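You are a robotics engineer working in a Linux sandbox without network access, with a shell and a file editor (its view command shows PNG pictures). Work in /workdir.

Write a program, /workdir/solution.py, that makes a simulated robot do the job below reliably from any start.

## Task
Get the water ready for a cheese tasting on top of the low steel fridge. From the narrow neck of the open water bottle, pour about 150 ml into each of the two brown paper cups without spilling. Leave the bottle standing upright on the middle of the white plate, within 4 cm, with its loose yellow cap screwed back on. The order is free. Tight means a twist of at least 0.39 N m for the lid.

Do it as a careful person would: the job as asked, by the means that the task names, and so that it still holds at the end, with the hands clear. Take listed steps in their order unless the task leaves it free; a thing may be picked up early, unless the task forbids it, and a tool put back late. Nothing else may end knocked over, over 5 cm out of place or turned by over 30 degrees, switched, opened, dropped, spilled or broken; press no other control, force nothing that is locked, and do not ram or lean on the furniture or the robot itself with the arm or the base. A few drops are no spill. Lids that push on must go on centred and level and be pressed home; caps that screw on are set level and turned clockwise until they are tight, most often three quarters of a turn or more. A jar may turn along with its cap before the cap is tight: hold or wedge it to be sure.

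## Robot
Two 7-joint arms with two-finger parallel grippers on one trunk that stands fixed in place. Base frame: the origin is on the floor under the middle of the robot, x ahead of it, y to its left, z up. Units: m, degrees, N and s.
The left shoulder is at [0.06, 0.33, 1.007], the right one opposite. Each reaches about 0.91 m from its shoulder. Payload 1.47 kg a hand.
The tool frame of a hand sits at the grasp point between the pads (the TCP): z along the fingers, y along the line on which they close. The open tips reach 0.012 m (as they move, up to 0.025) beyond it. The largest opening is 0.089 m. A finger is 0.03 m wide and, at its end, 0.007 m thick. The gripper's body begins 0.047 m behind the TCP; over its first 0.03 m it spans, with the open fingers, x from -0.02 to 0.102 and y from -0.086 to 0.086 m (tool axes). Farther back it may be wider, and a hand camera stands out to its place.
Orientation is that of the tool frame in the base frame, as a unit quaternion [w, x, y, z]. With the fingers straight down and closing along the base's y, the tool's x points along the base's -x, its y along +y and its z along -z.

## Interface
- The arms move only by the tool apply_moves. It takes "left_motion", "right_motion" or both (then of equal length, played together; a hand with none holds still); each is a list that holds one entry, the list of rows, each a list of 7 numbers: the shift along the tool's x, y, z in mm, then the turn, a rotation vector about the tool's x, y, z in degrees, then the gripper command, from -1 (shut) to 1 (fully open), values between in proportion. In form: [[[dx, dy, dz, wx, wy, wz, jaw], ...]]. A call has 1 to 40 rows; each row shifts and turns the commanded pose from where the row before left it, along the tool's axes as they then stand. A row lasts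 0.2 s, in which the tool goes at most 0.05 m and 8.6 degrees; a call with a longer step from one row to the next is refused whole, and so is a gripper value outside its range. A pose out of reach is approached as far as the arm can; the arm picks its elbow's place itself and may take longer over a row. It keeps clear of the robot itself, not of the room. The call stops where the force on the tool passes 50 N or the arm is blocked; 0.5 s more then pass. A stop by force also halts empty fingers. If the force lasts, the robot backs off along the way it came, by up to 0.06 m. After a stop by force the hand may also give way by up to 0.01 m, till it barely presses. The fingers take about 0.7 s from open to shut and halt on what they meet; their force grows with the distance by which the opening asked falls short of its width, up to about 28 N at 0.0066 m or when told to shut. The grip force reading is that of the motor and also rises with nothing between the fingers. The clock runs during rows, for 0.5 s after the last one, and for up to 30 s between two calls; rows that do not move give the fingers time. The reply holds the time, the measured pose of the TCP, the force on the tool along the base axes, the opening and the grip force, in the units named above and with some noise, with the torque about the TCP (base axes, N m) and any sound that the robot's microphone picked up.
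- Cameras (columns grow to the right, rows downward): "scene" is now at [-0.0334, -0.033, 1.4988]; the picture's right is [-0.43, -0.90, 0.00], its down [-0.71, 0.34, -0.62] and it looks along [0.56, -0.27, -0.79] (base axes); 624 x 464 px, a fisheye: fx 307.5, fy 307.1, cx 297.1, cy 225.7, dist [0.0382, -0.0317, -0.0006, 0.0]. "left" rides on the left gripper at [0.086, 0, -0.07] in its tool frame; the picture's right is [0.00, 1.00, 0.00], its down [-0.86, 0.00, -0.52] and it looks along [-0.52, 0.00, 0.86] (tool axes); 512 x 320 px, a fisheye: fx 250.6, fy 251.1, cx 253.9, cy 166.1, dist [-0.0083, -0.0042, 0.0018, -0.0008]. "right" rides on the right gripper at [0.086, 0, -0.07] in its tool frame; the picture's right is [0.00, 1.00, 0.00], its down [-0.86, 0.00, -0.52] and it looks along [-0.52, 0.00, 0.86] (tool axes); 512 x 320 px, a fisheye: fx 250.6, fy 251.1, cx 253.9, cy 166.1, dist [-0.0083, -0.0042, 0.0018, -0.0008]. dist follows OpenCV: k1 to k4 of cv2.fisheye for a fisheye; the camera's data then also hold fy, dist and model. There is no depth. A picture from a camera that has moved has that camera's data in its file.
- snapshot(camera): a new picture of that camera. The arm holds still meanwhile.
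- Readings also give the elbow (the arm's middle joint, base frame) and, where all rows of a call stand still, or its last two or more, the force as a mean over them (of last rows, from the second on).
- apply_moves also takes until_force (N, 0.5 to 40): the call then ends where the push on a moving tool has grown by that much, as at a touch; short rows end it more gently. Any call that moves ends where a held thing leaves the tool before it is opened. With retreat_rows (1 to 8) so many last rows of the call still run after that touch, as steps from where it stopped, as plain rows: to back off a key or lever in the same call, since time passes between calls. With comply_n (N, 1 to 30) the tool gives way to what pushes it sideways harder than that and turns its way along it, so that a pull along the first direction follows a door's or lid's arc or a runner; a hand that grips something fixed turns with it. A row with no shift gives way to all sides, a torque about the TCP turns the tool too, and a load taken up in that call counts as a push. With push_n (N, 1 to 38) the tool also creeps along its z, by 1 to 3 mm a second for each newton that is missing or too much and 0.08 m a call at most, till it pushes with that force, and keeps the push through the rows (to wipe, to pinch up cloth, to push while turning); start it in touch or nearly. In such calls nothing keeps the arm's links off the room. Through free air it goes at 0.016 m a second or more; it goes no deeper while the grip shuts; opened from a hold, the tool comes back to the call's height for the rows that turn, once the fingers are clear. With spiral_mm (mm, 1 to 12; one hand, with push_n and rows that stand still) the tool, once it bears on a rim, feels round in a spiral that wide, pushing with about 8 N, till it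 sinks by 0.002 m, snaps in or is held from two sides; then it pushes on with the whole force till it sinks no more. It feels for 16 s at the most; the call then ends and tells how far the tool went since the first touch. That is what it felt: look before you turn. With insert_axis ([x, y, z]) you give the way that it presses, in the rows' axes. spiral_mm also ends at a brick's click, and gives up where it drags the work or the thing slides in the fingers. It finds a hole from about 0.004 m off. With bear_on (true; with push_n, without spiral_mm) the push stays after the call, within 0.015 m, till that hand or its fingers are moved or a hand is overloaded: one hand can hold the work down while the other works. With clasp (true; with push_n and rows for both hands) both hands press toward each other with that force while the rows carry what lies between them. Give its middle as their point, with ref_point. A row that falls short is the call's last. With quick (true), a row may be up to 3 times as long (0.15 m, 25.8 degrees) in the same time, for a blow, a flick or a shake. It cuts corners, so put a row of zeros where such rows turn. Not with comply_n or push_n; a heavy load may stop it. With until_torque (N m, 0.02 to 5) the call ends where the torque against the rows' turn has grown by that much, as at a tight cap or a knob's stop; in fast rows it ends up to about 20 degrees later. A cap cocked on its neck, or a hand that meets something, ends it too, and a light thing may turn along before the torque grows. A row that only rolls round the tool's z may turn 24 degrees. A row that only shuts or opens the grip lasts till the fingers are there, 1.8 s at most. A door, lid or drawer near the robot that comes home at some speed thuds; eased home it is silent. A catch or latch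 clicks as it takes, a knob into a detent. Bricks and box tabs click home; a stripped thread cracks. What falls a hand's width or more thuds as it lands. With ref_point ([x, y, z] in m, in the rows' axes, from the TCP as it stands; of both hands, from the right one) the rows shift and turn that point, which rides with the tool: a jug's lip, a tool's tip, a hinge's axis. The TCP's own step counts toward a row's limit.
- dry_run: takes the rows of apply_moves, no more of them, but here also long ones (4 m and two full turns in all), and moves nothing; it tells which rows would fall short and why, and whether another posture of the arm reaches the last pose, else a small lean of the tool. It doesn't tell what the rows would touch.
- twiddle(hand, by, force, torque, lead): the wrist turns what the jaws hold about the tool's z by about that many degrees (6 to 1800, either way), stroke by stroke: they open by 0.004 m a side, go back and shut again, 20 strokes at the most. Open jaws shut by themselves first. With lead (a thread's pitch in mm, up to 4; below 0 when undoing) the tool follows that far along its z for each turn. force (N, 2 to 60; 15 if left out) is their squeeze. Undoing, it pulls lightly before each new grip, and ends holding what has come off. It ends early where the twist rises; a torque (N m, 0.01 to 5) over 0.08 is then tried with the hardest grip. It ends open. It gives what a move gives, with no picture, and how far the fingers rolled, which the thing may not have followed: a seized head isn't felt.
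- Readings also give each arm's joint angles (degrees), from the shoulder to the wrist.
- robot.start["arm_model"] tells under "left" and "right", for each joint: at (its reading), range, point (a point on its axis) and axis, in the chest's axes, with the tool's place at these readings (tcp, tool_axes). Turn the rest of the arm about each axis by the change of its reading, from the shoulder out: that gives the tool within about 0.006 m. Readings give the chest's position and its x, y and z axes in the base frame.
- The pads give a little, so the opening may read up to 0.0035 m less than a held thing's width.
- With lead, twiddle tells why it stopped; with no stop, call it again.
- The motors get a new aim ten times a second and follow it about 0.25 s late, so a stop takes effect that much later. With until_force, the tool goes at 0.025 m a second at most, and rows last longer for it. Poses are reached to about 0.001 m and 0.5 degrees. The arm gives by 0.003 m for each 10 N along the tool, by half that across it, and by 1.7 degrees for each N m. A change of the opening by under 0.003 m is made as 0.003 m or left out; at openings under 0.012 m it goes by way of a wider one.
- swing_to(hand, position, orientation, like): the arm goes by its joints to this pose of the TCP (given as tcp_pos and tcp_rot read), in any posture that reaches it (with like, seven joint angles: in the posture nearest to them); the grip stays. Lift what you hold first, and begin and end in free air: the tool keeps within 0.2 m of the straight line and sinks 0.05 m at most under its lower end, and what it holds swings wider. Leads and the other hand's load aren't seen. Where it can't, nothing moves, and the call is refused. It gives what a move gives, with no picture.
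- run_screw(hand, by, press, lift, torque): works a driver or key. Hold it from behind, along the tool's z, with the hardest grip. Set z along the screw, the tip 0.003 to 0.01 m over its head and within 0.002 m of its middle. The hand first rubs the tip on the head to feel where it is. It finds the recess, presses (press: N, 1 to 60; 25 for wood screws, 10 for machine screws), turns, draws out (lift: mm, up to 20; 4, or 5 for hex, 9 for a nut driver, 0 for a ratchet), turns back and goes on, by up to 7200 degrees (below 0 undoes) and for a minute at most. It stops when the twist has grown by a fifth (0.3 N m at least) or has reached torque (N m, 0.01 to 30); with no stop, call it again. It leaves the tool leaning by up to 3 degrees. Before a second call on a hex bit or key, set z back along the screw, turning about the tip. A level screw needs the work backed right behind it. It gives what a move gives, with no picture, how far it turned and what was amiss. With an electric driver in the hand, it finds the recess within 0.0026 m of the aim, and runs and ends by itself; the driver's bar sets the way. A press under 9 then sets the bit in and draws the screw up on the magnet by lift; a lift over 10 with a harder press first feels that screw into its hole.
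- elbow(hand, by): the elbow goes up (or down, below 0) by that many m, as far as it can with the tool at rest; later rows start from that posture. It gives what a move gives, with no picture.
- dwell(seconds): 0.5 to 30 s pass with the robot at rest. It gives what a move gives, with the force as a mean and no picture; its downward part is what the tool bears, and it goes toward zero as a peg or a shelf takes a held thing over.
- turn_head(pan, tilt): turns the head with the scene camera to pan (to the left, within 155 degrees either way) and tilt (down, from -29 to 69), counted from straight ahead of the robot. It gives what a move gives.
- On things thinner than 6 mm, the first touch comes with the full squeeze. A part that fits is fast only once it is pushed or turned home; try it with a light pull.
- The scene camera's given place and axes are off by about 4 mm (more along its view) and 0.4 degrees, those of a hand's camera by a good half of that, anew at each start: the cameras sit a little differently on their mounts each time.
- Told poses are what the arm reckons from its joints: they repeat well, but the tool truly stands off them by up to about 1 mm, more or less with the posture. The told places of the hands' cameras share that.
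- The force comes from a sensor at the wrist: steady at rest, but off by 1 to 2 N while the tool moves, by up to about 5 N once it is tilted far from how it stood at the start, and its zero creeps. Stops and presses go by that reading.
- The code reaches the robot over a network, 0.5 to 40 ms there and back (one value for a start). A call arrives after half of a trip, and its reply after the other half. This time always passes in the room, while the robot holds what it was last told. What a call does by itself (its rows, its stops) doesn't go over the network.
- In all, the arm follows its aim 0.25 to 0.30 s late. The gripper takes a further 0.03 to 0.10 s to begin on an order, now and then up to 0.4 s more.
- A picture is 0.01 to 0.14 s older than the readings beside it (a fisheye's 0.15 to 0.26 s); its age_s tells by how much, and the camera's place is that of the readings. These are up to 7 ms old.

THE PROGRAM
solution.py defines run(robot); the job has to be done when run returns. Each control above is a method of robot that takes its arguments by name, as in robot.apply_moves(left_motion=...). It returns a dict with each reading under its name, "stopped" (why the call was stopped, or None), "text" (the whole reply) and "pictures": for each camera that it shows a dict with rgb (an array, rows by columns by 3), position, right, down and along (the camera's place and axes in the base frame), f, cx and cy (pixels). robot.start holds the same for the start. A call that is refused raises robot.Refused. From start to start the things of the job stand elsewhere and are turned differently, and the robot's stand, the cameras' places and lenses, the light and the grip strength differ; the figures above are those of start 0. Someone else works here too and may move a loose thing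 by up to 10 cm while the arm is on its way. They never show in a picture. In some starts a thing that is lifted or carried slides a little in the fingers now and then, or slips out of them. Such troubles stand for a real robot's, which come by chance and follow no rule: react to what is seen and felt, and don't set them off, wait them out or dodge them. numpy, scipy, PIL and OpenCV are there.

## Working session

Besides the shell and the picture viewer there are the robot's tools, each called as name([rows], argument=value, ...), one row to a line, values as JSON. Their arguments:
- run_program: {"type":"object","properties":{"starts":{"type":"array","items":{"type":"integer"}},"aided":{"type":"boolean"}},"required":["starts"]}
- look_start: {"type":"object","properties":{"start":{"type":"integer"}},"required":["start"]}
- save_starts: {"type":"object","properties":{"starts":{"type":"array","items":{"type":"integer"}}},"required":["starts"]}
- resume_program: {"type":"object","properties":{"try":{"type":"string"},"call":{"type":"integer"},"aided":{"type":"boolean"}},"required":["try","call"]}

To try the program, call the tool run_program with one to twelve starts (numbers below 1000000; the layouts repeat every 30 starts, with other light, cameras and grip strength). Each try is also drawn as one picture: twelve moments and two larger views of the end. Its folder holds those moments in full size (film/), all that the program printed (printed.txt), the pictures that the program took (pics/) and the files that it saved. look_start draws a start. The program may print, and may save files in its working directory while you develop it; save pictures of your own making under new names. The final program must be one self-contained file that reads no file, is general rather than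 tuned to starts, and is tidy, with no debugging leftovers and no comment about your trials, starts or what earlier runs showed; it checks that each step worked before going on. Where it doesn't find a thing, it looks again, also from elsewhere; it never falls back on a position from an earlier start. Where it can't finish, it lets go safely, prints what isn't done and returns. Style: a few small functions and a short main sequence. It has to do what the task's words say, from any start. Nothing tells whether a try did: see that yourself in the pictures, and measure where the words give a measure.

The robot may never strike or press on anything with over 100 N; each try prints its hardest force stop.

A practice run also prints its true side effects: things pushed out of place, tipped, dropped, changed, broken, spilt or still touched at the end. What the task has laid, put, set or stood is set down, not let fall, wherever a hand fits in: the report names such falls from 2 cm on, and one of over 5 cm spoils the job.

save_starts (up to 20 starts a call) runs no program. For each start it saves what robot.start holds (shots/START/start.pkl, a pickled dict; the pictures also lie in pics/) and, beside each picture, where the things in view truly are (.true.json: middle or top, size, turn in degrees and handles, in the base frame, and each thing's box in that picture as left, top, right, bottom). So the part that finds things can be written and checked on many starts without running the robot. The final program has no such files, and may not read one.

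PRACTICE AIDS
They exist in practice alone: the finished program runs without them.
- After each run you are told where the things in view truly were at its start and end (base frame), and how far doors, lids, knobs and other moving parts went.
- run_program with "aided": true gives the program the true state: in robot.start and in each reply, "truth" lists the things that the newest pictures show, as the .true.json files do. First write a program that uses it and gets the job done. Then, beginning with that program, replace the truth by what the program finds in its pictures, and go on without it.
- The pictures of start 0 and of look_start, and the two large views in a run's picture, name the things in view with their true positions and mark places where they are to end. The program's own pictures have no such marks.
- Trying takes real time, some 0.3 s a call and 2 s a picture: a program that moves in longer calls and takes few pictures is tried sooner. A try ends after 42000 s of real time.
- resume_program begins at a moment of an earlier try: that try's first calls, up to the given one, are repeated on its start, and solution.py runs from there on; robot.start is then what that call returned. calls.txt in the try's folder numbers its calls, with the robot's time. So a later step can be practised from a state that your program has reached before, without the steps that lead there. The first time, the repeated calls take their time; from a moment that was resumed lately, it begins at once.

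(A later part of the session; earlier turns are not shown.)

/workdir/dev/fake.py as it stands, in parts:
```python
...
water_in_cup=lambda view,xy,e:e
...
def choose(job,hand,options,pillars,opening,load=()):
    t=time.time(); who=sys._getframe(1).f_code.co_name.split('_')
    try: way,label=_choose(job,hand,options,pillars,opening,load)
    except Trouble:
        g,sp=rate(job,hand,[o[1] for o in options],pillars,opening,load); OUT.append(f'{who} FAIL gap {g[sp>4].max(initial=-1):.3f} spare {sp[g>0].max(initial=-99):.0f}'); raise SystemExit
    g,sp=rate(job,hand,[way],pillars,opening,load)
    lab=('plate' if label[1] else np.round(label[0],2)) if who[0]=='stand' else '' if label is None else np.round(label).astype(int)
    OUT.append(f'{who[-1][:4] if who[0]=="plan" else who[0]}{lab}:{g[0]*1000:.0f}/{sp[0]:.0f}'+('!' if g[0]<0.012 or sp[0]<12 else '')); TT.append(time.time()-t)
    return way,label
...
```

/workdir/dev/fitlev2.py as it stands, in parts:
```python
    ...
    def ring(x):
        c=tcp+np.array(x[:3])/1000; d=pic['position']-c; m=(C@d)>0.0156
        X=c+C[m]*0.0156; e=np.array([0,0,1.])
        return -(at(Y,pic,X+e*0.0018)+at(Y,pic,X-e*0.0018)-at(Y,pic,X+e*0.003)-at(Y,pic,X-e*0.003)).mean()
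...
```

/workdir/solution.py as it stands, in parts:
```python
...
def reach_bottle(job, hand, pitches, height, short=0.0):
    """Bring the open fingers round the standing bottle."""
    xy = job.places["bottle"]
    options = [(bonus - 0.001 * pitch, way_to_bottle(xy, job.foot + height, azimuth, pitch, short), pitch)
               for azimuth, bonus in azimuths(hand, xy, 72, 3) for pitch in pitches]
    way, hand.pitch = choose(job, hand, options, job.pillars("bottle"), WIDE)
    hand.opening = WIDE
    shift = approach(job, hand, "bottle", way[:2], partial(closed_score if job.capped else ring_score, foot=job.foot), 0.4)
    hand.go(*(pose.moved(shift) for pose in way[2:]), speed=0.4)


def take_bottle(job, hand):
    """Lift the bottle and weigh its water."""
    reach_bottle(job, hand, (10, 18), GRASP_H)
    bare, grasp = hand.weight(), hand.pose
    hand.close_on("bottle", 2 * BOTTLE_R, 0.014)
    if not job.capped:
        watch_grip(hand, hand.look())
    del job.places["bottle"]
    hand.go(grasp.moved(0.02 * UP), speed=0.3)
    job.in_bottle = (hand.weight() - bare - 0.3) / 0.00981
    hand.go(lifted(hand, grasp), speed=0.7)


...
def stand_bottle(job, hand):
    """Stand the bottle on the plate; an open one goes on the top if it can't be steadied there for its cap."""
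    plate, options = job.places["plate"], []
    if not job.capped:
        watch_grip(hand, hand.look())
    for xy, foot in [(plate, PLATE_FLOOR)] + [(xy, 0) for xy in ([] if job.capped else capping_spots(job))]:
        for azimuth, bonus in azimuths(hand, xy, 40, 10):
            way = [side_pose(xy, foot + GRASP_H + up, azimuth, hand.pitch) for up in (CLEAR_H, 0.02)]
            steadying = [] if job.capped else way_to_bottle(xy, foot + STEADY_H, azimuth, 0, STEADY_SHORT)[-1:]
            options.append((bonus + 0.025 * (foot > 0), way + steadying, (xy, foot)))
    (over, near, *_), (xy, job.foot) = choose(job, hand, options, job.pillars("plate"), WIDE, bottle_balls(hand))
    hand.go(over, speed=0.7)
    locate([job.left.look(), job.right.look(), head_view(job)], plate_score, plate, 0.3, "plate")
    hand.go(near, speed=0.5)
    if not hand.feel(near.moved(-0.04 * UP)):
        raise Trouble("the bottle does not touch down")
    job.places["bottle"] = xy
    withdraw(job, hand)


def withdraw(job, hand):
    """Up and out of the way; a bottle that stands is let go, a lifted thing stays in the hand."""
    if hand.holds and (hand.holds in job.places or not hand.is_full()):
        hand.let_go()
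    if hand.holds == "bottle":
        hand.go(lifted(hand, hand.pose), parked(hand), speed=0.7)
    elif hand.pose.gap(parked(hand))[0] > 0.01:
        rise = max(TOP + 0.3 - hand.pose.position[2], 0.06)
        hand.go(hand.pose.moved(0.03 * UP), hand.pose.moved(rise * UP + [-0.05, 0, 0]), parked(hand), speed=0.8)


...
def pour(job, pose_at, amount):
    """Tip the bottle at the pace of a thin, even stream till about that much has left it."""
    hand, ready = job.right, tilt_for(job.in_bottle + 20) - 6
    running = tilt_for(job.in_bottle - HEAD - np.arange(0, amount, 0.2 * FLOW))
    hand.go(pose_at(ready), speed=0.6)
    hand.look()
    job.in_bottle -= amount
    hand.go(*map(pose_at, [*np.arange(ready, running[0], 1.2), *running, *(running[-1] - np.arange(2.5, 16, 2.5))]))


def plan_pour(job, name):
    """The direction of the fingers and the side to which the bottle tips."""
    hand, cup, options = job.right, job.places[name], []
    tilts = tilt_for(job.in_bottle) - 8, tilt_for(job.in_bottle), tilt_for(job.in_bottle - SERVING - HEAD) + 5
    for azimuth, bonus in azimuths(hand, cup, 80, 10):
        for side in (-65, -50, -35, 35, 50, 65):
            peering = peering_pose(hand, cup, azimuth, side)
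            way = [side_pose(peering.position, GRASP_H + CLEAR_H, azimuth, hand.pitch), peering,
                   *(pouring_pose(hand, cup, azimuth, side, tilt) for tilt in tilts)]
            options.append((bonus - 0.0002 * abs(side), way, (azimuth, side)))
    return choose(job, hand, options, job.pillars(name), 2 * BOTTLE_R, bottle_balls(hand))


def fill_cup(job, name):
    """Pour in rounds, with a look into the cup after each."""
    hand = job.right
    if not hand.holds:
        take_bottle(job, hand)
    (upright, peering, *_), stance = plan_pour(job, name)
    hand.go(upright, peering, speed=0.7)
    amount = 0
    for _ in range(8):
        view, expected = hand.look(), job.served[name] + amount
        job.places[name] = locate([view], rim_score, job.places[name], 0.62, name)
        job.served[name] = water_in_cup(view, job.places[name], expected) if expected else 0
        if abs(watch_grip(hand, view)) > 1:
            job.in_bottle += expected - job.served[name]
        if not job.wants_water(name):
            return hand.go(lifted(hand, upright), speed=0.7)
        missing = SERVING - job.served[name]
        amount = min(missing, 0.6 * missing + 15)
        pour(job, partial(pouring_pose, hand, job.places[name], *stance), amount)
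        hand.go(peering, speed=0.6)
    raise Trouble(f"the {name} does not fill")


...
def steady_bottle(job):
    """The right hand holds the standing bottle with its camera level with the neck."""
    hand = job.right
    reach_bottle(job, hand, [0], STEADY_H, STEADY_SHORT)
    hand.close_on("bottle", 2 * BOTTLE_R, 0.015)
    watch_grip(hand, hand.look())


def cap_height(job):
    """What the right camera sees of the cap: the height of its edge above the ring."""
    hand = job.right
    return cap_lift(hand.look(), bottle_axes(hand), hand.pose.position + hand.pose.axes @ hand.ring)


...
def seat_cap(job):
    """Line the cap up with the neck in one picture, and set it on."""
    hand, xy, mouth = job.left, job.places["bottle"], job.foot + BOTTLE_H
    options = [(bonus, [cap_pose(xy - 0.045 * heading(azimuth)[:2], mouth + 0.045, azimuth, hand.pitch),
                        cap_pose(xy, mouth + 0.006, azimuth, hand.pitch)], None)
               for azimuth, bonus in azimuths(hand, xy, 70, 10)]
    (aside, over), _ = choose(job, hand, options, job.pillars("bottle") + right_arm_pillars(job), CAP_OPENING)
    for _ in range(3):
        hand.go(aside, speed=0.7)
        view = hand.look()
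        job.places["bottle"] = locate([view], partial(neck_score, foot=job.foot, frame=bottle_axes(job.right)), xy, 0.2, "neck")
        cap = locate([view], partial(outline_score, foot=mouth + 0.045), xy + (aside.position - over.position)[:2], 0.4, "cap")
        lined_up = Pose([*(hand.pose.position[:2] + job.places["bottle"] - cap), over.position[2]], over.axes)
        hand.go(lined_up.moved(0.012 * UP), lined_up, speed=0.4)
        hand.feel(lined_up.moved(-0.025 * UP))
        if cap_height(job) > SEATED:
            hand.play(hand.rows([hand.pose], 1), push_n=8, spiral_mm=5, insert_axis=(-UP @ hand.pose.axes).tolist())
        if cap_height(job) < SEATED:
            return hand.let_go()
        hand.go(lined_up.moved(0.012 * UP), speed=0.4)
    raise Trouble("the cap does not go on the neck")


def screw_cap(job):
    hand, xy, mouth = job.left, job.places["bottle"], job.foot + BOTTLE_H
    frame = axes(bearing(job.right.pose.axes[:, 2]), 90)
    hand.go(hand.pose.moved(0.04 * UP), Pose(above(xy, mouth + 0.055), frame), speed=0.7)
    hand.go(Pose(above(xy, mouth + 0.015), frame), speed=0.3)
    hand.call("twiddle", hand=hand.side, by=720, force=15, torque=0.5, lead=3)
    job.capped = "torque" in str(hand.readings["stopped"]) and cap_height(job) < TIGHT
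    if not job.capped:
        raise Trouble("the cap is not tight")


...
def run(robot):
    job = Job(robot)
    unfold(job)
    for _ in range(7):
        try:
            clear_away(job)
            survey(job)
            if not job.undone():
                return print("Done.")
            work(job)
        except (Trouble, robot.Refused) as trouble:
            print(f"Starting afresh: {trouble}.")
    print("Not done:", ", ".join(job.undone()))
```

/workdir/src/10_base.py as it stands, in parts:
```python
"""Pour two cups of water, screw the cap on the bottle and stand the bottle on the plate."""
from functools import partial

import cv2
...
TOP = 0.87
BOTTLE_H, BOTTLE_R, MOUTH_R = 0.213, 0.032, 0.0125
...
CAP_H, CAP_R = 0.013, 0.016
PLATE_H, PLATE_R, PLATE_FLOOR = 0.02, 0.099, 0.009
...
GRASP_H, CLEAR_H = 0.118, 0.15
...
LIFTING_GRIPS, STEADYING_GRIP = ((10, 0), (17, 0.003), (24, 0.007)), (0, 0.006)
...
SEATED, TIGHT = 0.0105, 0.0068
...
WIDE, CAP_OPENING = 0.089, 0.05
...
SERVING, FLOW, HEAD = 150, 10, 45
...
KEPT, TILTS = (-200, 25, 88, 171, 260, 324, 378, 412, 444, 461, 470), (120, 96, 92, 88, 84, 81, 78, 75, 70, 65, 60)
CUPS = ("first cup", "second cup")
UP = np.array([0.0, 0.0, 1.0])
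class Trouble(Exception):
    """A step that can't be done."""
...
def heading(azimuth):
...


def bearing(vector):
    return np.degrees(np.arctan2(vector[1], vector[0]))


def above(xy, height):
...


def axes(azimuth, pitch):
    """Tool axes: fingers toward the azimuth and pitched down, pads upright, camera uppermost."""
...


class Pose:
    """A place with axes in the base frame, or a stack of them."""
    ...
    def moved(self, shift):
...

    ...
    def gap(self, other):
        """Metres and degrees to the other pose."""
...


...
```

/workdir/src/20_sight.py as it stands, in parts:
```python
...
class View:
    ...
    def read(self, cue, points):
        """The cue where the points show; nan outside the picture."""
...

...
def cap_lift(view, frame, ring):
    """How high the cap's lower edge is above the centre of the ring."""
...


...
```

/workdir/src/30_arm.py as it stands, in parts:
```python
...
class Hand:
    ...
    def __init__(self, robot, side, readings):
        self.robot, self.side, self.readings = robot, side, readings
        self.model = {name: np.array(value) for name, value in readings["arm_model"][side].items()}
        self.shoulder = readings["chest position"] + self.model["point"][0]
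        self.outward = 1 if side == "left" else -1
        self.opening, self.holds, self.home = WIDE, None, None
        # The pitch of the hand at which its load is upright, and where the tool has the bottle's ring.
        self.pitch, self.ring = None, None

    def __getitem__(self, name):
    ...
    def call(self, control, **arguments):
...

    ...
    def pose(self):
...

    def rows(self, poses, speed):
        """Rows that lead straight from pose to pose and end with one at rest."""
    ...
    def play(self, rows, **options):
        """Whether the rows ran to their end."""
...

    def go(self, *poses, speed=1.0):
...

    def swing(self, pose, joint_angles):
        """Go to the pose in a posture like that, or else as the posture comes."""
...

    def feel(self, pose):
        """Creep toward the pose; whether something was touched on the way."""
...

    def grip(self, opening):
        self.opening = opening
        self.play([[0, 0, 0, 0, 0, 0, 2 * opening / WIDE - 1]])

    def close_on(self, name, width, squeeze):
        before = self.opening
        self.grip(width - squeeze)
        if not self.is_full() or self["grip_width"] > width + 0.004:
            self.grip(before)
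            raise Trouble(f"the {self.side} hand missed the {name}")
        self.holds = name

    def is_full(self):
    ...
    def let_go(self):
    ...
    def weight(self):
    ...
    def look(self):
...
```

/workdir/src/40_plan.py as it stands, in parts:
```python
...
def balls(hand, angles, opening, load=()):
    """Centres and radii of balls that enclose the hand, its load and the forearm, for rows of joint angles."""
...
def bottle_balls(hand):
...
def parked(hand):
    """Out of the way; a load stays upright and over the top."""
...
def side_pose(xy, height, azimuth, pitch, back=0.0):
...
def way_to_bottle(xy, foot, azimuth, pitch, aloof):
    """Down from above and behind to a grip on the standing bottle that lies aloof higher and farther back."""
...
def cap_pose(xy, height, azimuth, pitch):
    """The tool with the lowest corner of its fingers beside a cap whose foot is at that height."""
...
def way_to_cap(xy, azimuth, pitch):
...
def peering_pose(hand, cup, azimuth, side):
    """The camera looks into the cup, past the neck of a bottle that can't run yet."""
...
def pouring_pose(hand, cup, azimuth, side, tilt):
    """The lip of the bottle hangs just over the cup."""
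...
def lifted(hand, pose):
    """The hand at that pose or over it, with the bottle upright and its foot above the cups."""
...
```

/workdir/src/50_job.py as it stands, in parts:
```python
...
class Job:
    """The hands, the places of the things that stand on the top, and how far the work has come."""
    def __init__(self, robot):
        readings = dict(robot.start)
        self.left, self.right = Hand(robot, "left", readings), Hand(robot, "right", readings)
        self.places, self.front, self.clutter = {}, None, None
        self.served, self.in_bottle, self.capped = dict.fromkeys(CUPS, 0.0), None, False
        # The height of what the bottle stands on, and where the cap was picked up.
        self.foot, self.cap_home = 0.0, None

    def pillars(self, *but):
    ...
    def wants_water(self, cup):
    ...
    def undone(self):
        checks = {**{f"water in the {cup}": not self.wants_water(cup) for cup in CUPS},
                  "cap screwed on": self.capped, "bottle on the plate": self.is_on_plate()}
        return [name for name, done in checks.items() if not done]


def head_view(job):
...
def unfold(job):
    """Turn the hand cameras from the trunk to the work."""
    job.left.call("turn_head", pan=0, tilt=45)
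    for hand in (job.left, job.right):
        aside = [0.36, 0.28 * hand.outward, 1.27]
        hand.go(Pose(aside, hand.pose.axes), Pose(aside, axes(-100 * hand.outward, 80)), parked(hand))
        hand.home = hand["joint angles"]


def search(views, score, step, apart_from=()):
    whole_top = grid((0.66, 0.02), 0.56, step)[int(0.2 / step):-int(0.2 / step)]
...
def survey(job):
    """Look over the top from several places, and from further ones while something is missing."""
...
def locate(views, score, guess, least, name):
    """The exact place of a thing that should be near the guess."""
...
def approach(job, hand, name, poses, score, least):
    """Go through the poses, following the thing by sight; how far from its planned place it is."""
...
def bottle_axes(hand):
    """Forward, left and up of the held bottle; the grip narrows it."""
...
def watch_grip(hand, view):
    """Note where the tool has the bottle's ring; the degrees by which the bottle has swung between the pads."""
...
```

```bash
cd /workdir && cat dev/f3.py dev/tik.py dev/data.py && cat runs/013_start0/log.txt | cut -c1-220 | tail -32
```

```text
import sys; sys.path.insert(0,'dev')
import fake; from fake import *
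fake.ORDER=0
rng=np.random.default_rng(0)
def solve(hand,pose,angles,n=60):
    low,high=hand.model['range'].T
    for _ in range(n):
        tool, points, spins = skeleton(hand, angles)
        miss = np.hstack([pose.position - tool.position, 0.25 * turn_between(tool.axes, pose.axes)])
        effect = np.dstack([np.cross(spins, tool.position[:, None] - points), 0.25 * spins])
        step = (effect @ np.linalg.solve(effect.swapaxes(1, 2) @ effect + 1e-3 * np.eye(6), miss[..., None]))[...,0]
        angles = np.clip(angles + np.degrees(step/np.maximum(1,np.abs(step).max(1,keepdims=True)/0.4)),low+12,high-12)
    return angles[np.linalg.norm(miss,axis=1)<0.001]
if __name__=='__main__':
  for n in (2,11,12,17,22):
    L=fake.L=LAY[n]; F=Fake(n); job=Job(F); unfold(job); survey(job); xy=job.places['bottle']
    for hand in (job.right,job.left):
      for pitch in (10,18):
        res=[]
        for a,_ in azimuths(hand,xy,72,8):
            q=solve(hand,side_pose(xy,GRASP_H,a,pitch),hand['joint angles']+rng.normal(0,50,(60,7)),30)
            if not len(q): continue
            g=room(job,*balls(hand,q,WIDE),job.pillars('bottle')); k=g.argmax(); P=skeleton(hand,q[k:k+1])[1][0]
            res.append((round(g[k]*1000),round(a),np.round(q[k]).astype(int).tolist(),P[3].round(2).tolist()))
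        print(n,hand.side,pitch,sorted(res)[-1],' '.join(f'{r[1]}:{r[0]}' for r in res))
import sys; sys.path.insert(0,'dev')
from data import *
from lib0 import Arm,quat2mat
exec(src('10'))
np.set_printoptions(precision=0,suppress=True,linewidth=200)
def P(r,h): return Pose(r[h+'_tcp_pos'],quat2mat(r[h+'_tcp_rot']))
def follow(A,q,poses,W=np.ones(7),k0=0,lam=1e-4,wo=0.25):
    p,R,_,_=A.fk(q); cur=Pose(p,R); mid=A.lim.mean(1); half=(A.lim[:,1]-A.lim[:,0])/2
    for g in poses:
        m,d=cur.gap(g); n=int(max(m/0.01,d/2))+1
        for k in range(1,n+1):
            t=cur.toward(g,k/n)
            for it in range(3):
                pp,RR,Pt,Ax=A.fk(q); e=np.r_[t.position-pp,wo*turn_between(RR,t.axes)]
                J=np.vstack([np.cross(Ax,pp-Pt).T,wo*Ax.T])*W
                Ji=J.T@np.linalg.inv(J@J.T+lam*np.eye(6))
                q=q+W*(Ji@e+(np.eye(7)-Ji@J)@(-k0*(q-mid)/half))
                q=np.clip(q,A.lim[:,0],A.lim[:,1])
        cur=g
    return q
if __name__=='__main__':
  for s in (4,0,7,23):
    V=pickle.load(open(f'runs/013_start{s}/views.pkl','rb')); A=Arm(pickle.load(open(f'shots/{s}/start.pkl','rb')),'right')
    for i in (3,4,6,7):
        a,b=V[i][2],V[i+1][2]
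        print(s,i,np.array(a['right_joint angles']),'->',np.array(b['right_joint angles']),[np.degrees(follow(A,np.radians(a['right_joint angles']),[P(b,'right')],k0=k))-b['right_joint angles'] for k in (0,0.003)])
import pickle,json,glob,re,time,sys
from PIL import Image
def src(*names):
    return ''.join(open(f).read() for n in names for f in glob.glob(f'/workdir/src/{n}*.py'))
def truth_of(s):
    out={}
    for c in ['scene','left','right']:
        for t in json.load(open(f'/workdir/shots/{s%30}/pics/000_{c}.true.json'))['things']:
            out.setdefault(t['name'],set()).add(tuple(t['centre'][:2]))
    return {k:sorted(v) for k,v in out.items()}
def surveys():
    for f in sorted(glob.glob('/workdir/runs/*/survey.pkl')):
        yield int(re.search(r'start(\d+)',f).group(1)),pickle.load(open(f,'rb'))[0]
def starts():
    for s in range(30):
        d=pickle.load(open(f'/workdir/shots/{s}/start.pkl','rb')); yield s,[d['pictures'][c] for c in ('scene','left','right')]
def surveys2():
    for f in sorted(glob.glob('/workdir/runs/*/survey2.pkl')):
        yield (int(re.search(r'start(\d+)',f).group(1)),*pickle.load(open(f,'rb')))
[51 98s] ring_in_hand [ 5.3 -1.1 -1.9] 0.83 [([0.532, -0.279, 1.126], 0, 154.0)]
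[52 98s] choose (np.float64(18.71412612996175), 10, -35) az -23 room 0.146 slack 0.129
[56 106s] locate second cup [ 0.658 -0.14 ] 0.37 guess [ 0.65 -0.13] [([0.661, -0.14, 0.926], 0, 105.0), ([0.581, -0.381, 0.926], 0, 124.0)]
[56 106s] water_in_cup 44 weighed -1
[56 106s] ring_in_hand [ 5.3 -1.3 -2.5] 0.81 [([0.555, -0.054, 1.093], 45, -174.0)]
[59 121s] pour 85 left 144
[62 125s] locate second cup [ 0.658 -0.14 ] 0.34 guess [ 0.65 -0.13] [([0.661, -0.14, 0.926], 0, 105.0), ([0.581, -0.381, 0.926], 0, 124.0)]
[62 125s] water_in_cup 102 weighed 70
[62 125s] ring_in_hand [ 5.6 -1.4 -2.5] 0.81 [([0.555, -0.054, 1.092], 45, -174.0)]
[64 136s] pour 48 left 96
[67 140s] locate second cup [ 0.658 -0.14 ] 0.33 guess [ 0.65 -0.13] [([0.661, -0.14, 0.926], 0, 105.0), ([0.581, -0.381, 0.926], 0, 124.0)]
[67 140s] water_in_cup 147 weighed 124
[70 145s] choose 60 az -26 room 0.069 slack 0.078
[73 150s] locate cap [0.71  0.022] 0.74 guess [0.71 0.02] [([0.71, 0.02, 0.876], 0, -90.0)]
[75 152s] locate cap [0.71 0.02] 0.93 guess [0.71 0.02] [([0.71, 0.02, 0.876], 0, -90.0)]
[77 153s] locate cap [0.71 0.02] 0.97 guess [0.71 0.02] [([0.71, 0.02, 0.876], 0, -90.0)]
[79 157s] close_on [0.7027, 0.0234, 0.9012] F [0.1, 0.0, -0.2] w 0.0315 23.9 q [  7.  35.  21.  94. -24.  24.  16.]
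[81 164s] ring_in_hand [ 6.2 -1.4 -2.5] 0.82 [([0.402, -0.299, 1.128], 0, 170.0)]
[82 164s] choose [0.524 0.204] az 39 room 0.052 slack 0.179
[85 169s] locate plate [0.526 0.202] 0.76 guess [0.524 0.204] [([0.528, 0.202, 0.88], 0, 163.0)]
[87 174s] apply_moves ["stopped in row 12 (right hand): the force on the tool changed by as much as was asked; the commanded pose now lies on the row's line, as far along as the tool got"]
[88 175s] let_go [0.5249, 0.2039, 0.9953] F [0.2, 0.5, -0.4] w 0.0887 0.0 q [-83. -52. 121. 115.   4. -43.  41.] [([0.341, 0.332, 1.338], 15, -85.0)] [([0.527, 0.205, 0.983], 0, -161.0)]
[90 178s] close_on [0.5168, 0.1981, 0.9988] F [0.3, 0.0, -0.3] w 0.0543 22.9 q [-82. -60. 120. 115.  16. -53.  41.]
[91 178s] choose None az 35 room 0.036 slack 0.145
[93 182s] locate neck [0.526 0.208] 0.92 guess [0.524 0.204] [([0.527, 0.207, 0.983], 0, -160.0)]
[93 182s] locate cap [0.4892 0.1812] 0.75 guess [0.4912 0.1812] [([0.491, 0.181, 1.142], 0, -30.0)]
[95 186s] apply_moves ["stopped in row 8 (left hand): the force on the tool changed by as much as was asked; the commanded pose now lies on the row's line, as far along as the tool got"]
[96 187s] let_go [0.5206, 0.2024, 1.1151] F [-0.1, -0.1, 0.1] w 0.0496 0.1 q [-43. -28.  56. 115.   1.  61.  48.] [([0.527, 0.207, 1.089], 0, -30.0)] [([0.527, 0.207, 0.983], 0, -160.0)]
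[100 220s] twiddle ['fingers rolled: 276.0', 'strokes: 4', 'stopped: the twist at the wrist rose to the torque asked for']
[102 224s] screw_cap [([0.526, 0.205, 1.086], 0, 66.0)] [([0.525, 0.206, 0.983], 0, -157.0)]
[103 225s] let_go [0.517, 0.1978, 0.9987] F [0.0, 0.2, -0.6] w 0.0887 0.1 q [-82. -60. 120. 115.  16. -53.  41.] [([0.525, 0.206, 1.086], 0, 66.0)] [([0.525, 0.206, 0.983], 0, -157.0)]
[105 231s] end real 2720
```

View /workdir/runs/013_start0/film.png

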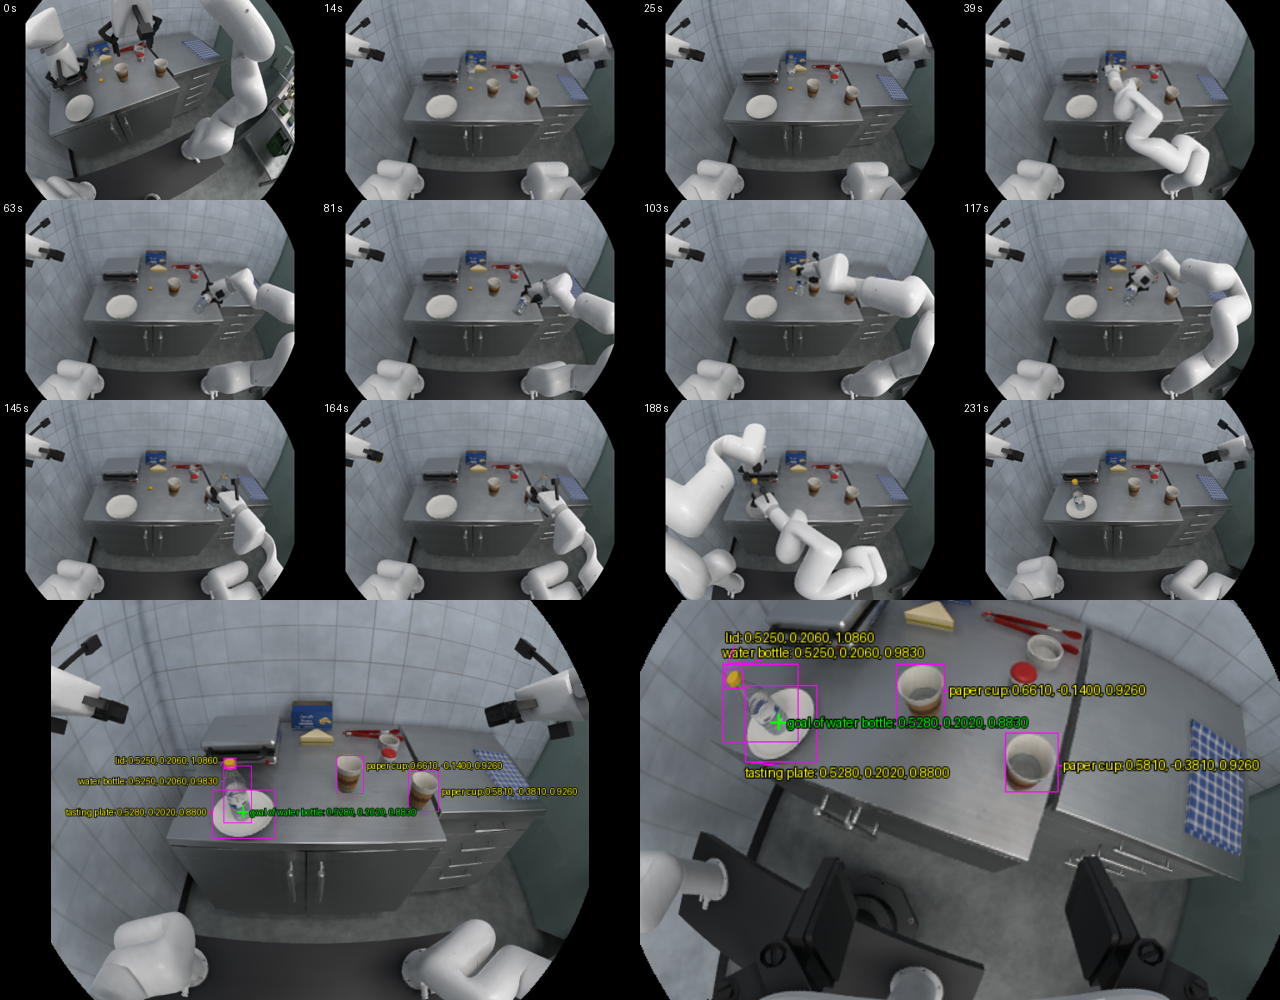

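```bash
cd /workdir && cp -r src /tmp/src_before && python3 - <<'E'
import re
def sub(f,a,b):
    s=open(f).read(); assert s.count(a)==1,(f,a,s.count(a)); open(f,'w').write(s.replace(a,b))
f='src/50_job.py'
sub(f,'''        self.served, self.in_bottle, self.capped = dict.fromkeys(CUPS, 0.0), None, False
        # The height of what the bottle stands on, and where the cap was picked up.
        self.foot, self.cap_home = 0.0, None
''','''        # Millilitres seen in each cup, expected there after the latest pour, and left in the bottle.
        self.served, self.expected, self.in_bottle = dict.fromkeys(CUPS, 0.0), dict.fromkeys(CUPS, 0.0), None
        # The height of what the bottle stands on, and whether the cap is on its neck and tight.
        self.foot, self.capped, self.tight = 0.0, False, False
''')
sub(f,'"cap screwed on": self.capped,','"cap screwed on": self.tight,')
f='src/30_arm.py'
sub(f,'''        # The pitch of the hand at which its load is upright, and where the tool has the bottle's ring.
        self.pitch, self.ring = None, None
''','''        # Where the load was taken, the pitch of the hand at which it is upright, and where the tool has the bottle's ring.
        self.origin, self.pitch, self.ring = None, None, None
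''')
sub(f,'''        self.holds = name
''','''        self.holds, self.origin = name, self.pose
''')
E
cat > src/60_steps.py <<'E'


# ---------------------------------------------------------------- moving things

def reach_bottle(job, hand, grips):
    """Bring the open fingers round the standing bottle."""
    xy = job.places["bottle"]
    options = [(bonus - 0.0007 * pitch, way_to_bottle(xy, job.foot, azimuth, pitch, aloof), pitch)
               for azimuth, bonus in azimuths(hand, xy, 72, 3) for pitch, aloof in grips]
    way, hand.pitch = choose(job, hand, options, job.pillars("bottle"), WIDE)
    hand.opening = WIDE
    shift = approach(job, hand, "bottle", way[:2], partial(closed_score if job.capped else ring_score, foot=job.foot), 0.4)
    hand.go(*(pose.moved(shift) for pose in way[2:]), speed=0.4)


def take_bottle(job, hand):
    """Lift the bottle and weigh its water."""
    reach_bottle(job, hand, LIFTING_GRIPS)
    bare = hand.weight()
    hand.close_on("bottle", 2 * BOTTLE_R, 0.014)
    if not job.capped:
        watch_grip(hand, hand.look())
    del job.places["bottle"]
    hand.go(hand.origin.moved(0.02 * UP), speed=0.3)
    job.in_bottle = (hand.weight() - bare - 0.3) / 0.00981
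    hand.go(lifted(hand, hand.origin), speed=0.7)


def free_spots(job):
    """Places near the front of the top that the left hand can reach from above."""
    spots = [np.array([job.front + x, y]) for x in (0.06, 0.1, 0.14, 0.18) for y in np.arange(-0.08, 0.3, 0.03)]
    return [xy for xy in spots if np.linalg.norm(xy - job.places["plate"]) > PLATE_R + BOTTLE_R + 0.015
            and np.linalg.norm(xy - job.left.shoulder[:2]) < 0.58]


def stand_bottle(job, hand):
    """Stand the bottle on the plate; an open one goes on the top if it can't be steadied there for its cap."""
    plate, options = job.places["plate"], []
    for xy, foot in [(plate, PLATE_FLOOR)] + [(xy, 0) for xy in ([] if job.capped else free_spots(job))]:
        for azimuth, bonus in azimuths(hand, xy, 40, 10):
            way = [side_pose(xy, foot + GRASP_H + up, azimuth, hand.pitch) for up in (CLEAR_H, 0)]
            steadying = [] if job.capped else way_to_bottle(xy, foot, azimuth, *STEADYING_GRIP)[-1:]
            options.append((bonus + 0.035 * (foot > 0), way + steadying, (xy, foot)))
    (over, down, *_), (xy, foot) = choose(job, hand, options, job.pillars("plate"), WIDE, bottle_balls(hand))
    hand.go(over, speed=0.7)
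    if not job.capped:
        watch_grip(hand, hand.look())
    locate([job.left.look(), job.right.look(), head_view(job)], plate_score, plate, 0.3, "plate")
    hand.set_down(Pose(down.position, lifted(hand, down).axes))
    job.places["bottle"], job.foot = xy, foot
    withdraw(job, hand)


def withdraw(job, hand):
    """Up and out of the way; a bottle that stands is let go, a lifted thing stays in the hand."""
    if hand.holds and (hand.holds in job.places or not hand.is_full()):
        hand.let_go()
    if hand.holds == "bottle":
        hand.go(lifted(hand, hand.pose), parked(hand), speed=0.7)
    elif hand.pose.gap(parked(hand))[0] > 0.01:
        rise = max(TOP + 0.32 - hand.pose.position[2], 0.05)
        hand.play(hand.rows([hand.pose.moved(0.03 * UP), hand.pose.moved(rise * UP + [-0.05, 0, 0])], 0.8))
        hand.swing(parked(hand), hand.home)


# ---------------------------------------------------------------- pouring

def tilt_for(kept):
    return np.interp(kept, KEPT, TILTS)


def pour(job, name, stance, amount):
    """Tip the bottle at the pace of a thin, even stream till about that much has left it."""
    hand, ready = job.right, tilt_for(job.in_bottle + 20) - 6
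    pose_at = partial(pouring_pose, hand, job.places[name], *stance)
    running = tilt_for(job.in_bottle - HEAD - np.arange(0, amount, 0.2 * FLOW))
    hand.go(pose_at(ready), speed=0.6)
    hand.look()
    job.in_bottle, job.expected[name] = job.in_bottle - amount, job.served[name] + amount
    hand.go(*map(pose_at, [*np.arange(ready, running[0], 1.2), *running, *(running[-1] - np.arange(2.5, 16, 2.5))]))


def plan_pour(job, name):
    """The direction of the fingers and the side to which the bottle tips."""
    hand, cup, options = job.right, job.places[name], []
    tilts = tilt_for(job.in_bottle) - 8, tilt_for(job.in_bottle), tilt_for(job.in_bottle - SERVING - HEAD) + 5
    for azimuth, bonus in azimuths(hand, cup, 80, 10):
        for side in (-80, -65, -50, -35, 35, 50, 65, 80):
            peering = peering_pose(hand, cup, azimuth, side)
            way = [side_pose(peering.position, GRASP_H + CLEAR_H, azimuth, hand.pitch), peering,
                   *(pouring_pose(hand, cup, azimuth, side, tilt) for tilt in tilts)]
            options.append((bonus - 0.0002 * abs(side), way, (azimuth, side)))
    return choose(job, hand, options, job.pillars(name), 2 * BOTTLE_R, bottle_balls(hand))


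def fill_cup(job, name):
    """Pour in rounds, with a look into the cup after each."""
    hand = job.right
    if not hand.holds:
        take_bottle(job, hand)
    (upright, peering, *_), stance = plan_pour(job, name)
    hand.go(upright, peering, speed=0.7)
    for _ in range(8):
        view = hand.look()
        job.places[name] = locate([view], rim_score, job.places[name], 0.62, name)
        if job.expected[name]:
            job.served[name] = water_in_cup(view, job.places[name], job.expected[name])
        if abs(watch_grip(hand, view)) > 1:
            job.in_bottle += job.expected[name] - job.served[name]
        if not job.wants_water(name):
            return hand.go(lifted(hand, upright), speed=0.7)
        missing = SERVING - job.served[name]
        pour(job, name, stance, min(missing, 0.6 * missing + 15))
        hand.go(peering, speed=0.6)
    raise Trouble(f"the {name} does not fill")


# ---------------------------------------------------------------- closing

def plan_cap(job, spots, pitches):
    """The way down to a cap at one of the spots; at a pitch near 50 degrees the camera is right above it."""
    options = [(bonus - 0.0006 * abs(pitch - 52), way_to_cap(xy, azimuth, pitch), (xy, pitch))
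               for xy in spots for azimuth, bonus in azimuths(job.left, xy, 90, 10) for pitch in pitches]
    return choose(job, job.left, options, job.pillars("cap"), CAP_OPENING)


def take_cap(job):
    hand = job.left
    way, (_, hand.pitch) = plan_cap(job, [job.places["cap"]], (42, 52, 62, 75, 90))
    hand.opening = CAP_OPENING
    hand.go(way[0])
    shift = approach(job, hand, "cap", way[1:3], outline_score, 0.4)
    hand.feel(way[3].moved(shift))
    hand.close_on("cap", 2 * CAP_R, 0.007)
    del job.places["cap"]
    hand.go(way[1].moved(shift), way[0], parked(hand), speed=0.8)


def put_cap_aside(job):
    hand = job.left
    way, (xy, _) = plan_cap(job, free_spots(job)[::2], [hand.pitch])
    hand.go(*way[:2])
    hand.set_down(way[3])
    job.places["cap"] = xy
    withdraw(job, hand)


def steady_bottle(job):
    """The right hand holds the standing bottle with its camera level with the neck."""
    hand = job.right
    reach_bottle(job, hand, [STEADYING_GRIP])
    hand.close_on("bottle", 2 * BOTTLE_R, 0.015)
    watch_grip(hand, hand.look())


def cap_height(job):
    """What the right camera sees of the cap: the height of its edge above the ring."""
    hand = job.right
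    return cap_lift(hand.look(), bottle_axes(hand), hand.pose.position + hand.pose.axes @ hand.ring)


def right_arm_pillars(job):
    (centres,), radii = balls(job.right, np.array([job.right["joint angles"]]), 2 * BOTTLE_R)
    return [(x, y, radius, z - TOP + radius) for (x, y, z), radius in zip(centres, radii)]


def seat_cap(job):
    """Line the cap up with the neck in one picture, and set it on."""
    hand, xy, mouth = job.left, job.places["bottle"], job.foot + BOTTLE_H
    options = [(bonus, [cap_pose(xy - 0.045 * heading(azimuth)[:2], mouth + 0.045, azimuth, hand.pitch),
                        cap_pose(xy, mouth + 0.006, azimuth, hand.pitch)], None)
               for azimuth, bonus in azimuths(hand, xy, 70, 10)]
    (aside, over), _ = choose(job, hand, options, job.pillars("bottle") + right_arm_pillars(job), CAP_OPENING)
    for _ in range(3):
        hand.go(aside, speed=0.7)
        view = hand.look()
        job.places["bottle"] = locate([view], partial(neck_score, foot=job.foot, frame=bottle_axes(job.right)), xy, 0.2, "neck")
        cap = locate([view], partial(outline_score, foot=mouth + 0.045), xy + (aside.position - over.position)[:2], 0.4, "cap")
        lined_up = Pose([*(hand.pose.position[:2] + job.places["bottle"] - cap), over.position[2]], over.axes)
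        hand.go(lined_up.moved(0.012 * UP), lined_up, speed=0.4)
        hand.feel(lined_up.moved(-0.025 * UP))
        if cap_height(job) > SEATED:
            hand.play(hand.rows([hand.pose], 1), push_n=8, spiral_mm=5, insert_axis=(-UP @ hand.pose.axes).tolist())
        job.capped = cap_height(job) < SEATED
        if job.capped:
            return hand.let_go()
        hand.go(lined_up.moved(0.012 * UP), speed=0.4)
    raise Trouble("the cap does not go on the neck")


def screw_cap(job):
    """Turn the cap from above till it resists; it is tight if it has also come down to the ring."""
    hand, xy, mouth = job.left, job.places["bottle"], job.foot + BOTTLE_H
    frame = axes(bearing(job.right.pose.axes[:, 2]), 90)
    hand.go(hand.pose.moved(0.04 * UP), Pose(above(xy, mouth + 0.055), frame), speed=0.7)
    hand.go(Pose(above(xy, mouth + 0.015), frame), speed=0.3)
    hand.call("twiddle", hand=hand.side, by=720, force=15, torque=0.5, lead=3)
    resisted, height = "torque" in str(hand.readings["stopped"]), cap_height(job)
    job.capped, job.tight = height < SEATED, resisted and height < TIGHT
    if not job.tight:
        raise Trouble("the cap is not tight")


# ---------------------------------------------------------------- the job

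def clear_away(job):
    withdraw(job, job.left)
    withdraw(job, job.right)
    if job.left.holds == "cap":
        put_cap_aside(job)


def close_bottle(job):
    if not job.capped:
        withdraw(job, job.right)
        take_cap(job)
    if job.right.holds:
        stand_bottle(job, job.right)
    steady_bottle(job)
    if not job.capped:
        seat_cap(job)
    screw_cap(job)


def work(job):
    for name in filter(job.wants_water, CUPS):
        fill_cup(job, name)
    if not job.tight:
        return close_bottle(job)
    if not job.left.holds:
        take_bottle(job, job.left)
    stand_bottle(job, job.left)


def give_up(job):
    """Put what is still held back where it was taken, and clear the hands."""
    for hand in (job.left, job.right):
        with suppress(Trouble, hand.robot.Refused):
            withdraw(job, hand)
            if hand.holds:
                hand.go(hand.origin.moved(0.25 * UP), speed=0.7)
                hand.set_down(hand.origin)
                hand.let_go()
                withdraw(job, hand)
    print("Not done:", ", ".join(job.undone()))


def run(robot):
    job = Job(robot)
    for _ in range(8):
        try:
            unfold(job)
            clear_away(job)
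            survey(job)
            if not job.undone():
                return print("Done.")
            work(job)
        except (Trouble, robot.Refused) as trouble:
            print(f"Starting afresh: {trouble}.")
    give_up(job)
E
python3 - <<'E'
def sub(f,a,b):
    s=open(f).read(); assert s.count(a)==1,(f,a,s.count(a)); open(f,'w').write(s.replace(a,b))
sub('/workdir/src/10_base.py','from functools import partial\n','from contextlib import suppress\nfrom functools import partial\n')
sub('/workdir/src/30_arm.py','''    def grip(self, opening):''','''    def set_down(self, pose):
        """Lower the load till it touches, which should be near that pose."""
        self.go(pose.moved(0.035 * UP), speed=0.5)
        if not self.feel(pose.moved(-0.02 * UP)):
            raise Trouble(f"the {self.holds} does not touch down")

    def grip(self, opening):''')
sub('/workdir/src/50_job.py','''    job.left.call("turn_head", pan=0, tilt=45)
    for hand in (job.left, job.right):
        aside = [0.36, 0.28 * hand.outward, 1.27]
        hand.go(Pose(aside, hand.pose.axes), Pose(aside, axes(-100 * hand.outward, 80)), parked(hand))
        hand.home = hand["joint angles"]
''','''    for hand in (job.left, job.right):
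        if hand.home is None:
            hand.call("turn_head", pan=0, tilt=45)
            aside = [0.36, 0.28 * hand.outward, 1.27]
            hand.go(Pose(aside, hand.pose.axes), Pose(aside, axes(-100 * hand.outward, 80)), parked(hand))
            hand.home = hand["joint angles"]
''')
sub('/workdir/dev/fake.py',"lab=('plate' if label[1] else np.round(label[0],2)) if who[0]=='stand' else","lab=('plate' if label[1] else np.round(label[0],2)) if who[0]=='stand' else label[1] if who[-1]=='cap' and who[0]=='plan' else")
E
(python3 dev/fake.py 0 > /tmp/f0.txt 2>&1 &  python3 dev/fake.py 1 > /tmp/f1.txt 2>&1; wait); cat /tmp/f0.txt; echo; cat /tmp/f1.txt
```

```text
0 reach17:33/44 pour[ -6 -35]:26/22 pour[ 19 -35]:72/22 cap52:67/65 standplate:31/32 sw103 reach0:50/28 seat:27/58 sw135 Done. 185s 0.5
1 reach10:49/32 pour[ -3 -35]:89/22 pour[ 31 -35]:66/26 cap52:12/58! standplate:36/33 sw113 reach0:28/36 seat:32/59 sw119 Done. 184s 0.5
2 reach24:21/44 pour[32 35]:33/33 ['plan', 'pour'] FAIL gap -1.000 spare 0 69s 0.5
3 reach17:29/27 pour[  9 -35]:46/26 pour[50 35]:22/22 cap52:29/64 standplate:24/46 sw88 reach0:54/38 seat:21/54 sw130 Done. 179s 0.5
4 reach24:31/32 pour[ 16 -35]:38/27 pour[ 24 -35]:37/29 cap52:33/65 standplate:35/32 sw86 reach0:37/39 seat:21/58 sw130 Done. 179s 0.4
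5 reach10:43/24 pour[41 35]:128/25 pour[39 35]:37/26 cap52:42/65 standplate:29/27 sw109 reach0:29/27 seat:29/58 sw125 Done. 181s 0.4
6 reach24:31/32 pour[34 35]:86/26 pour[22 35]:47/27 cap52:78/63 standplate:37/14 sw83 reach0:49/33 seat:21/57 sw136 Done. 178s 0.4
7 reach17:32/25 pour[ 52 -35]:106/35 pour[ 28 -35]:54/33 cap52:36/62 standplate:18/16 sw96 reach0:47/28 seat:29/59 sw96 Done. 184s 0.7
8 reach24:22/29 pour[ 36 -35]:110/29 pour[  6 -50]:26/30 cap52:83/65 standplate:30/32 sw74 reach0:41/33 seat:27/58 sw129 Done. 184s 0.5
9 reach10:84/33 pour[-19 -65]:45/28 pour[  2 -50]:67/28 cap52:69/65 standplate:47/33 sw87 reach0:47/28 seat:31/59 sw93 Done. 187s 0.4
10 reach10:31/25 pour[  2 -35]:37/25 pour[  7 -35]:30/27 cap52:72/66 standplate:31/31 sw123 reach0:31/31 seat:11/51! sw136 Done. 179s 0.4
11 reach24:17/50 pour[14 35]:26/25 pour[ 28 -35]:28/21 cap52:60/65 standplate:44/42 sw80 reach0:73/33 seat:22/52 sw136 Done. 183s 0.4
12 reach24:18/25 pour[49 35]:125/24 pour[-3 35]:81/25 cap52:104/64 standplate:38/23 sw65 reach0:18/33 seat:28/59 sw121 Done. 181s 0.4
13 reach10:29/44 pour[ 19 -35]:81/51 pour[ 17 -35]:33/46 cap52:64/66 standplate:30/27 sw105 reach0:40/40 seat:21/61 sw128 Done. 177s 0.5
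14 reach10:48/38 pour[  8 -35]:92/25 pour[25 35]:24/23 cap52:119/65 standplate:33/39 sw107 reach0:59/33 seat:23/57 sw132 Done. 180s 0.4
15 reach24:37/46 pour[27 35]:91/23 pour[ 32 -65]:30/24 cap52:31/65 standplate:89/36 sw87 reach0:27/41 seat:11/48! sw136 Done. 183s 0.5
16 reach10:26/24 pour[  1 -35]:44/16 pour[ 18 -35]:56/17 cap52:64/64 standplate:22/23 sw141 reach0:47/28 seat:32/59 sw118 Done. 181s 0.4
17 reach24:17/28 pour[ 24 -35]:76/24 pour[ 20 -50]:27/25 cap52:100/60 stand[0.43 0.19]:54/23 sw80 reach0:38/22 seat:31/55 sw128 reach10:75/25 standplate:76/23 Done. 216s 0.5
18 reach24:29/26 pour[ 14 -35]:78/24 pour[ 13 -35]:29/24 cap52:46/65 standplate:31/25 sw92 reach0:47/30 seat:30/59 sw109 Done. 184s 0.4
19 reach10:35/31 pour[ -4 -35]:91/18 pour[ 22 -35]:65/20 cap52:70/63 standplate:20/43 sw101 reach0:47/26 seat:28/59 sw118 Done. 183s 0.4
20 reach10:53/15 pour[  5 -35]:35/25 pour[ 33 -35]:39/26 cap52:36/45 standplate:15/37 sw103 reach0:21/30 seat:23/61 sw133 Done. 177s 0.5
21 reach10:31/27 pour[ 31 -35]:32/27 pour[ 40 -35]:58/29 cap52:40/65 standplate:74/35 sw130 reach0:65/32 seat:21/55 sw137 Done. 182s 0.5
22 reach24:12/30 pour[42 35]:79/31 pour[16 35]:74/23 cap52:100/58 standplate:47/23 sw73 reach0:53/30 seat:24/50 sw137 Done. 179s 0.4
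23 reach17:60/31 pour[40 35]:57/22 pour[ 36 -50]:26/24 cap42:28/55 ['stand', 'bottle'] FAIL gap 0.013 spare 4 129s 0.4
24 reach10:51/35 pour[30 35]:87/33 pour[-1 35]:72/27 cap52:35/62 standplate:12/46! sw99 reach0:47/24 seat:32/59 sw114 Done. 183s 0.4
25 reach10:85/25 pour[ 22 -35]:132/19 pour[ 16 -50]:51/21 cap52:30/65 standplate:33/39 sw115 reach0:56/34 seat:22/56 sw136 Done. 180s 0.4
26 reach10:38/22 pour[  4 -35]:120/16 pour[-5 65]:26/15 cap52:79/64 standplate:28/28 sw130 reach0:16/34 seat:28/58 sw120 Done. 183s 0.4
27 reach10:82/24 pour[19 35]:73/35 pour[41 80]:38/16 cap52:101/65 stand[ 0.49 -0.02]:91/25 sw108 reach0:48/22 seat:29/60 sw100 reach10:95/27 standplate:101/23 Done. 216s 0.4
28 reach24:33/24 pour[ 6 35]:87/25 pour[ 19 -35]:28/21 cap52:80/64 standplate:47/23 sw70 reach0:47/29 seat:31/56 sw116 Done. 183s 0.4
29 reach10:23/45 pour[  7 -35]:60/18 pour[  0 -50]:49/22 cap52:84/65 standplate:16/39 sw92 reach0:47/24 seat:30/59 sw98 Done. 188s 0.4

0 reach17:33/44 pour[ 19 -35]:85/38 pour[ -6 -35]:53/22 cap52:67/65 standplate:52/40 sw108 reach0:50/28 seat:27/58 sw135 Done. 183s 0.5
1 reach10:49/32 pour[ 31 -35]:109/49 pour[  7 -35]:60/18 cap52:12/58! standplate:38/30 sw104 reach0:28/36 seat:32/59 sw119 Done. 181s 0.5
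2 reach24:21/44 pour[ 16 -65]:15/8! pour[ 32 -35]:61/36 cap52:35/65 stand[0.53 0.16]:32/31 sw92 reach0:37/21 seat:23/62 sw141 reach10:87/25 standplate:127/25 Done. 214s 0.5
3 reach17:29/27 pour[ 10 -65]:23/40 pour[29 35]:52/23 cap52:29/64 standplate:103/32 sw118 reach0:54/38 seat:21/54 sw130 Done. 179s 0.5
4 reach24:31/32 pour[24 35]:44/46 pour[36 35]:78/26 cap52:33/65 standplate:47/33 sw78 reach0:37/39 seat:21/58 sw130 Done. 179s 0.4
5 reach10:43/24 pour[39 35]:37/35 pour[21 35]:66/21 cap52:42/65 standplate:36/29 sw114 reach0:29/27 seat:29/58 sw125 Done. 181s 0.4
6 reach24:31/32 pour[22 35]:40/45 pour[34 35]:71/25 cap52:78/63 standplate:89/24 sw106 reach0:49/33 seat:21/57 sw136 Done. 178s 0.4
7 reach17:32/25 pour[ 28 -35]:62/33 pour[ 52 -35]:72/34 cap52:36/62 stand[0.43 0.16]:38/25 sw67 reach0:38/24 seat:29/39 sw100 reach10:68/24 standplate:77/18 Done. 216s 0.7
8 reach24:22/29 pour[ 16 -50]:42/50 pour[36 35]:74/33 cap52:83/65 standplate:29/36 sw82 reach0:41/33 seat:27/58 sw129 Done. 181s 0.5
9 reach10:84/33 pour[52 35]:78/34 pour[21 35]:66/28 cap52:69/65 stand[ 0.48 -0.05]:34/26 sw140 reach0:34/24 seat:32/61 sw90 reach10:100/24 standplate:81/27 Done. 217s 0.4
10 reach10:31/25 pour[  7 -35]:33/36 pour[12 35]:49/18 cap52:72/66 standplate:77/28 sw136 reach0:31/31 seat:11/51! sw136 Done. 179s 0.4
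11 reach24:17/50 pour[ 38 -35]:96/37 pour[24 35]:61/25 cap52:60/65 standplate:35/22 sw134 reach0:73/33 seat:22/52 sw136 Done. 179s 0.4
12 reach24:18/25 pour[ -3 -35]:28/28 pour[  9 -35]:46/23 cap52:104/64 standplate:38/32 sw115 reach0:18/33 seat:28/59 sw121 Done. 184s 0.4
13 reach10:29/44 pour[  7 -35]:26/41 pour[ 19 -35]:63/42 cap52:64/66 standplate:48/11! sw147 reach0:40/40 seat:21/61 sw128 Done. 178s 0.5
14 reach10:48/38 pour[15 65]:28/24 pour[18 35]:58/23 cap52:119/65 standplate:41/39 sw130 reach0:59/33 seat:23/57 sw132 Done. 182s 0.4
15 reach24:37/46 pour[-28 -35]:65/19 pour[27 35]:59/23 cap52:31/65 standplate:99/35 sw88 reach0:27/41 seat:11/48! sw136 Done. 181s 0.5
16 reach10:26/24 pour[ 18 -35]:64/35 pour[  1 -35]:55/16 cap52:64/64 standplate:2/44! sw104 reach0:47/28 seat:32/59 sw118 Done. 180s 0.4
17 reach24:17/28 pour[ 20 -35]:46/22 pour[ 24 -35]:71/25 cap52:100/60 stand[0.47 0.22]:30/34 sw101 reach0:33/23 seat:31/59 sw132 reach10:75/24 standplate:74/23 Done. 215s 0.5
18 reach24:29/26 pour[ 43 -65]:33/27 pour[ 14 -35]:80/22 cap52:46/65 standplate:32/39 sw86 reach0:47/30 seat:30/59 sw109 Done. 183s 0.4
19 reach10:35/31 pour[ 22 -35]:107/44 pour[46 35]:53/30 cap52:70/63 standplate:31/27 sw125 reach0:47/26 seat:28/59 sw118 Done. 182s 0.4
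20 reach10:53/15 pour[53 65]:35/23 pour[  5 -35]:37/26 cap52:36/45 standplate:8/35! sw110 reach0:21/30 seat:23/61 sw133 Done. 179s 0.5
21 reach10:31/27 pour[ 40 -35]:83/36 pour[11 35]:28/35 cap52:40/65 standplate:74/36 sw130 reach0:65/32 seat:21/55 sw137 Done. 181s 0.4
22 reach24:12/30 pour[16 35]:28/41 pour[ 32 -35]:70/26 cap52:100/58 standplate:23/35 sw69 reach0:53/30 seat:24/50 sw137 Done. 182s 0.4
23 reach17:60/31 pour[36 50]:70/37 pour[ 20 -50]:73/20 cap42:28/55 stand[0.48 0.16]:49/24 sw131 reach0:36/10! seat:29/43 sw115 reach10:78/25 standplate:112/24 Done. 215s 0.5
24 reach10:51/35 pour[-1 35]:29/22 pour[30 35]:29/25 cap52:35/62 standplate:15/46 sw100 reach0:47/24 seat:32/59 sw114 Done. 185s 0.4
25 reach10:85/25 pour[ 16 -50]:51/26 pour[ 22 -35]:60/19 cap52:30/65 standplate:26/41 sw110 reach0:56/34 seat:22/56 sw136 Done. 179s 0.4
26 reach10:38/22 pour[15 35]:33/23 pour[-16 -35]:36/17 cap52:79/64 standplate:28/28 sw130 reach0:16/34 seat:28/58 sw120 Done. 184s 0.4
27 reach10:82/24 pour[41 80]:37/18 pour[19 35]:46/41 cap52:101/65 standplate:47/29 sw99 reach0:30/41 seat:22/57 sw136 Done. 183s 0.4
28 reach24:33/24 pour[ 19 -35]:90/33 pour[ -4 -35]:55/21 cap52:80/64 standplate:40/25 sw70 reach0:47/29 seat:31/56 sw116 Done. 180s 0.4
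29 reach10:23/45 pour[  0 -35]:60/17 pour[  7 -35]:37/17 cap52:84/65 standplate:19/42 sw93 reach0:47/24 seat:30/59 sw98 Done. 183s 0.4
```

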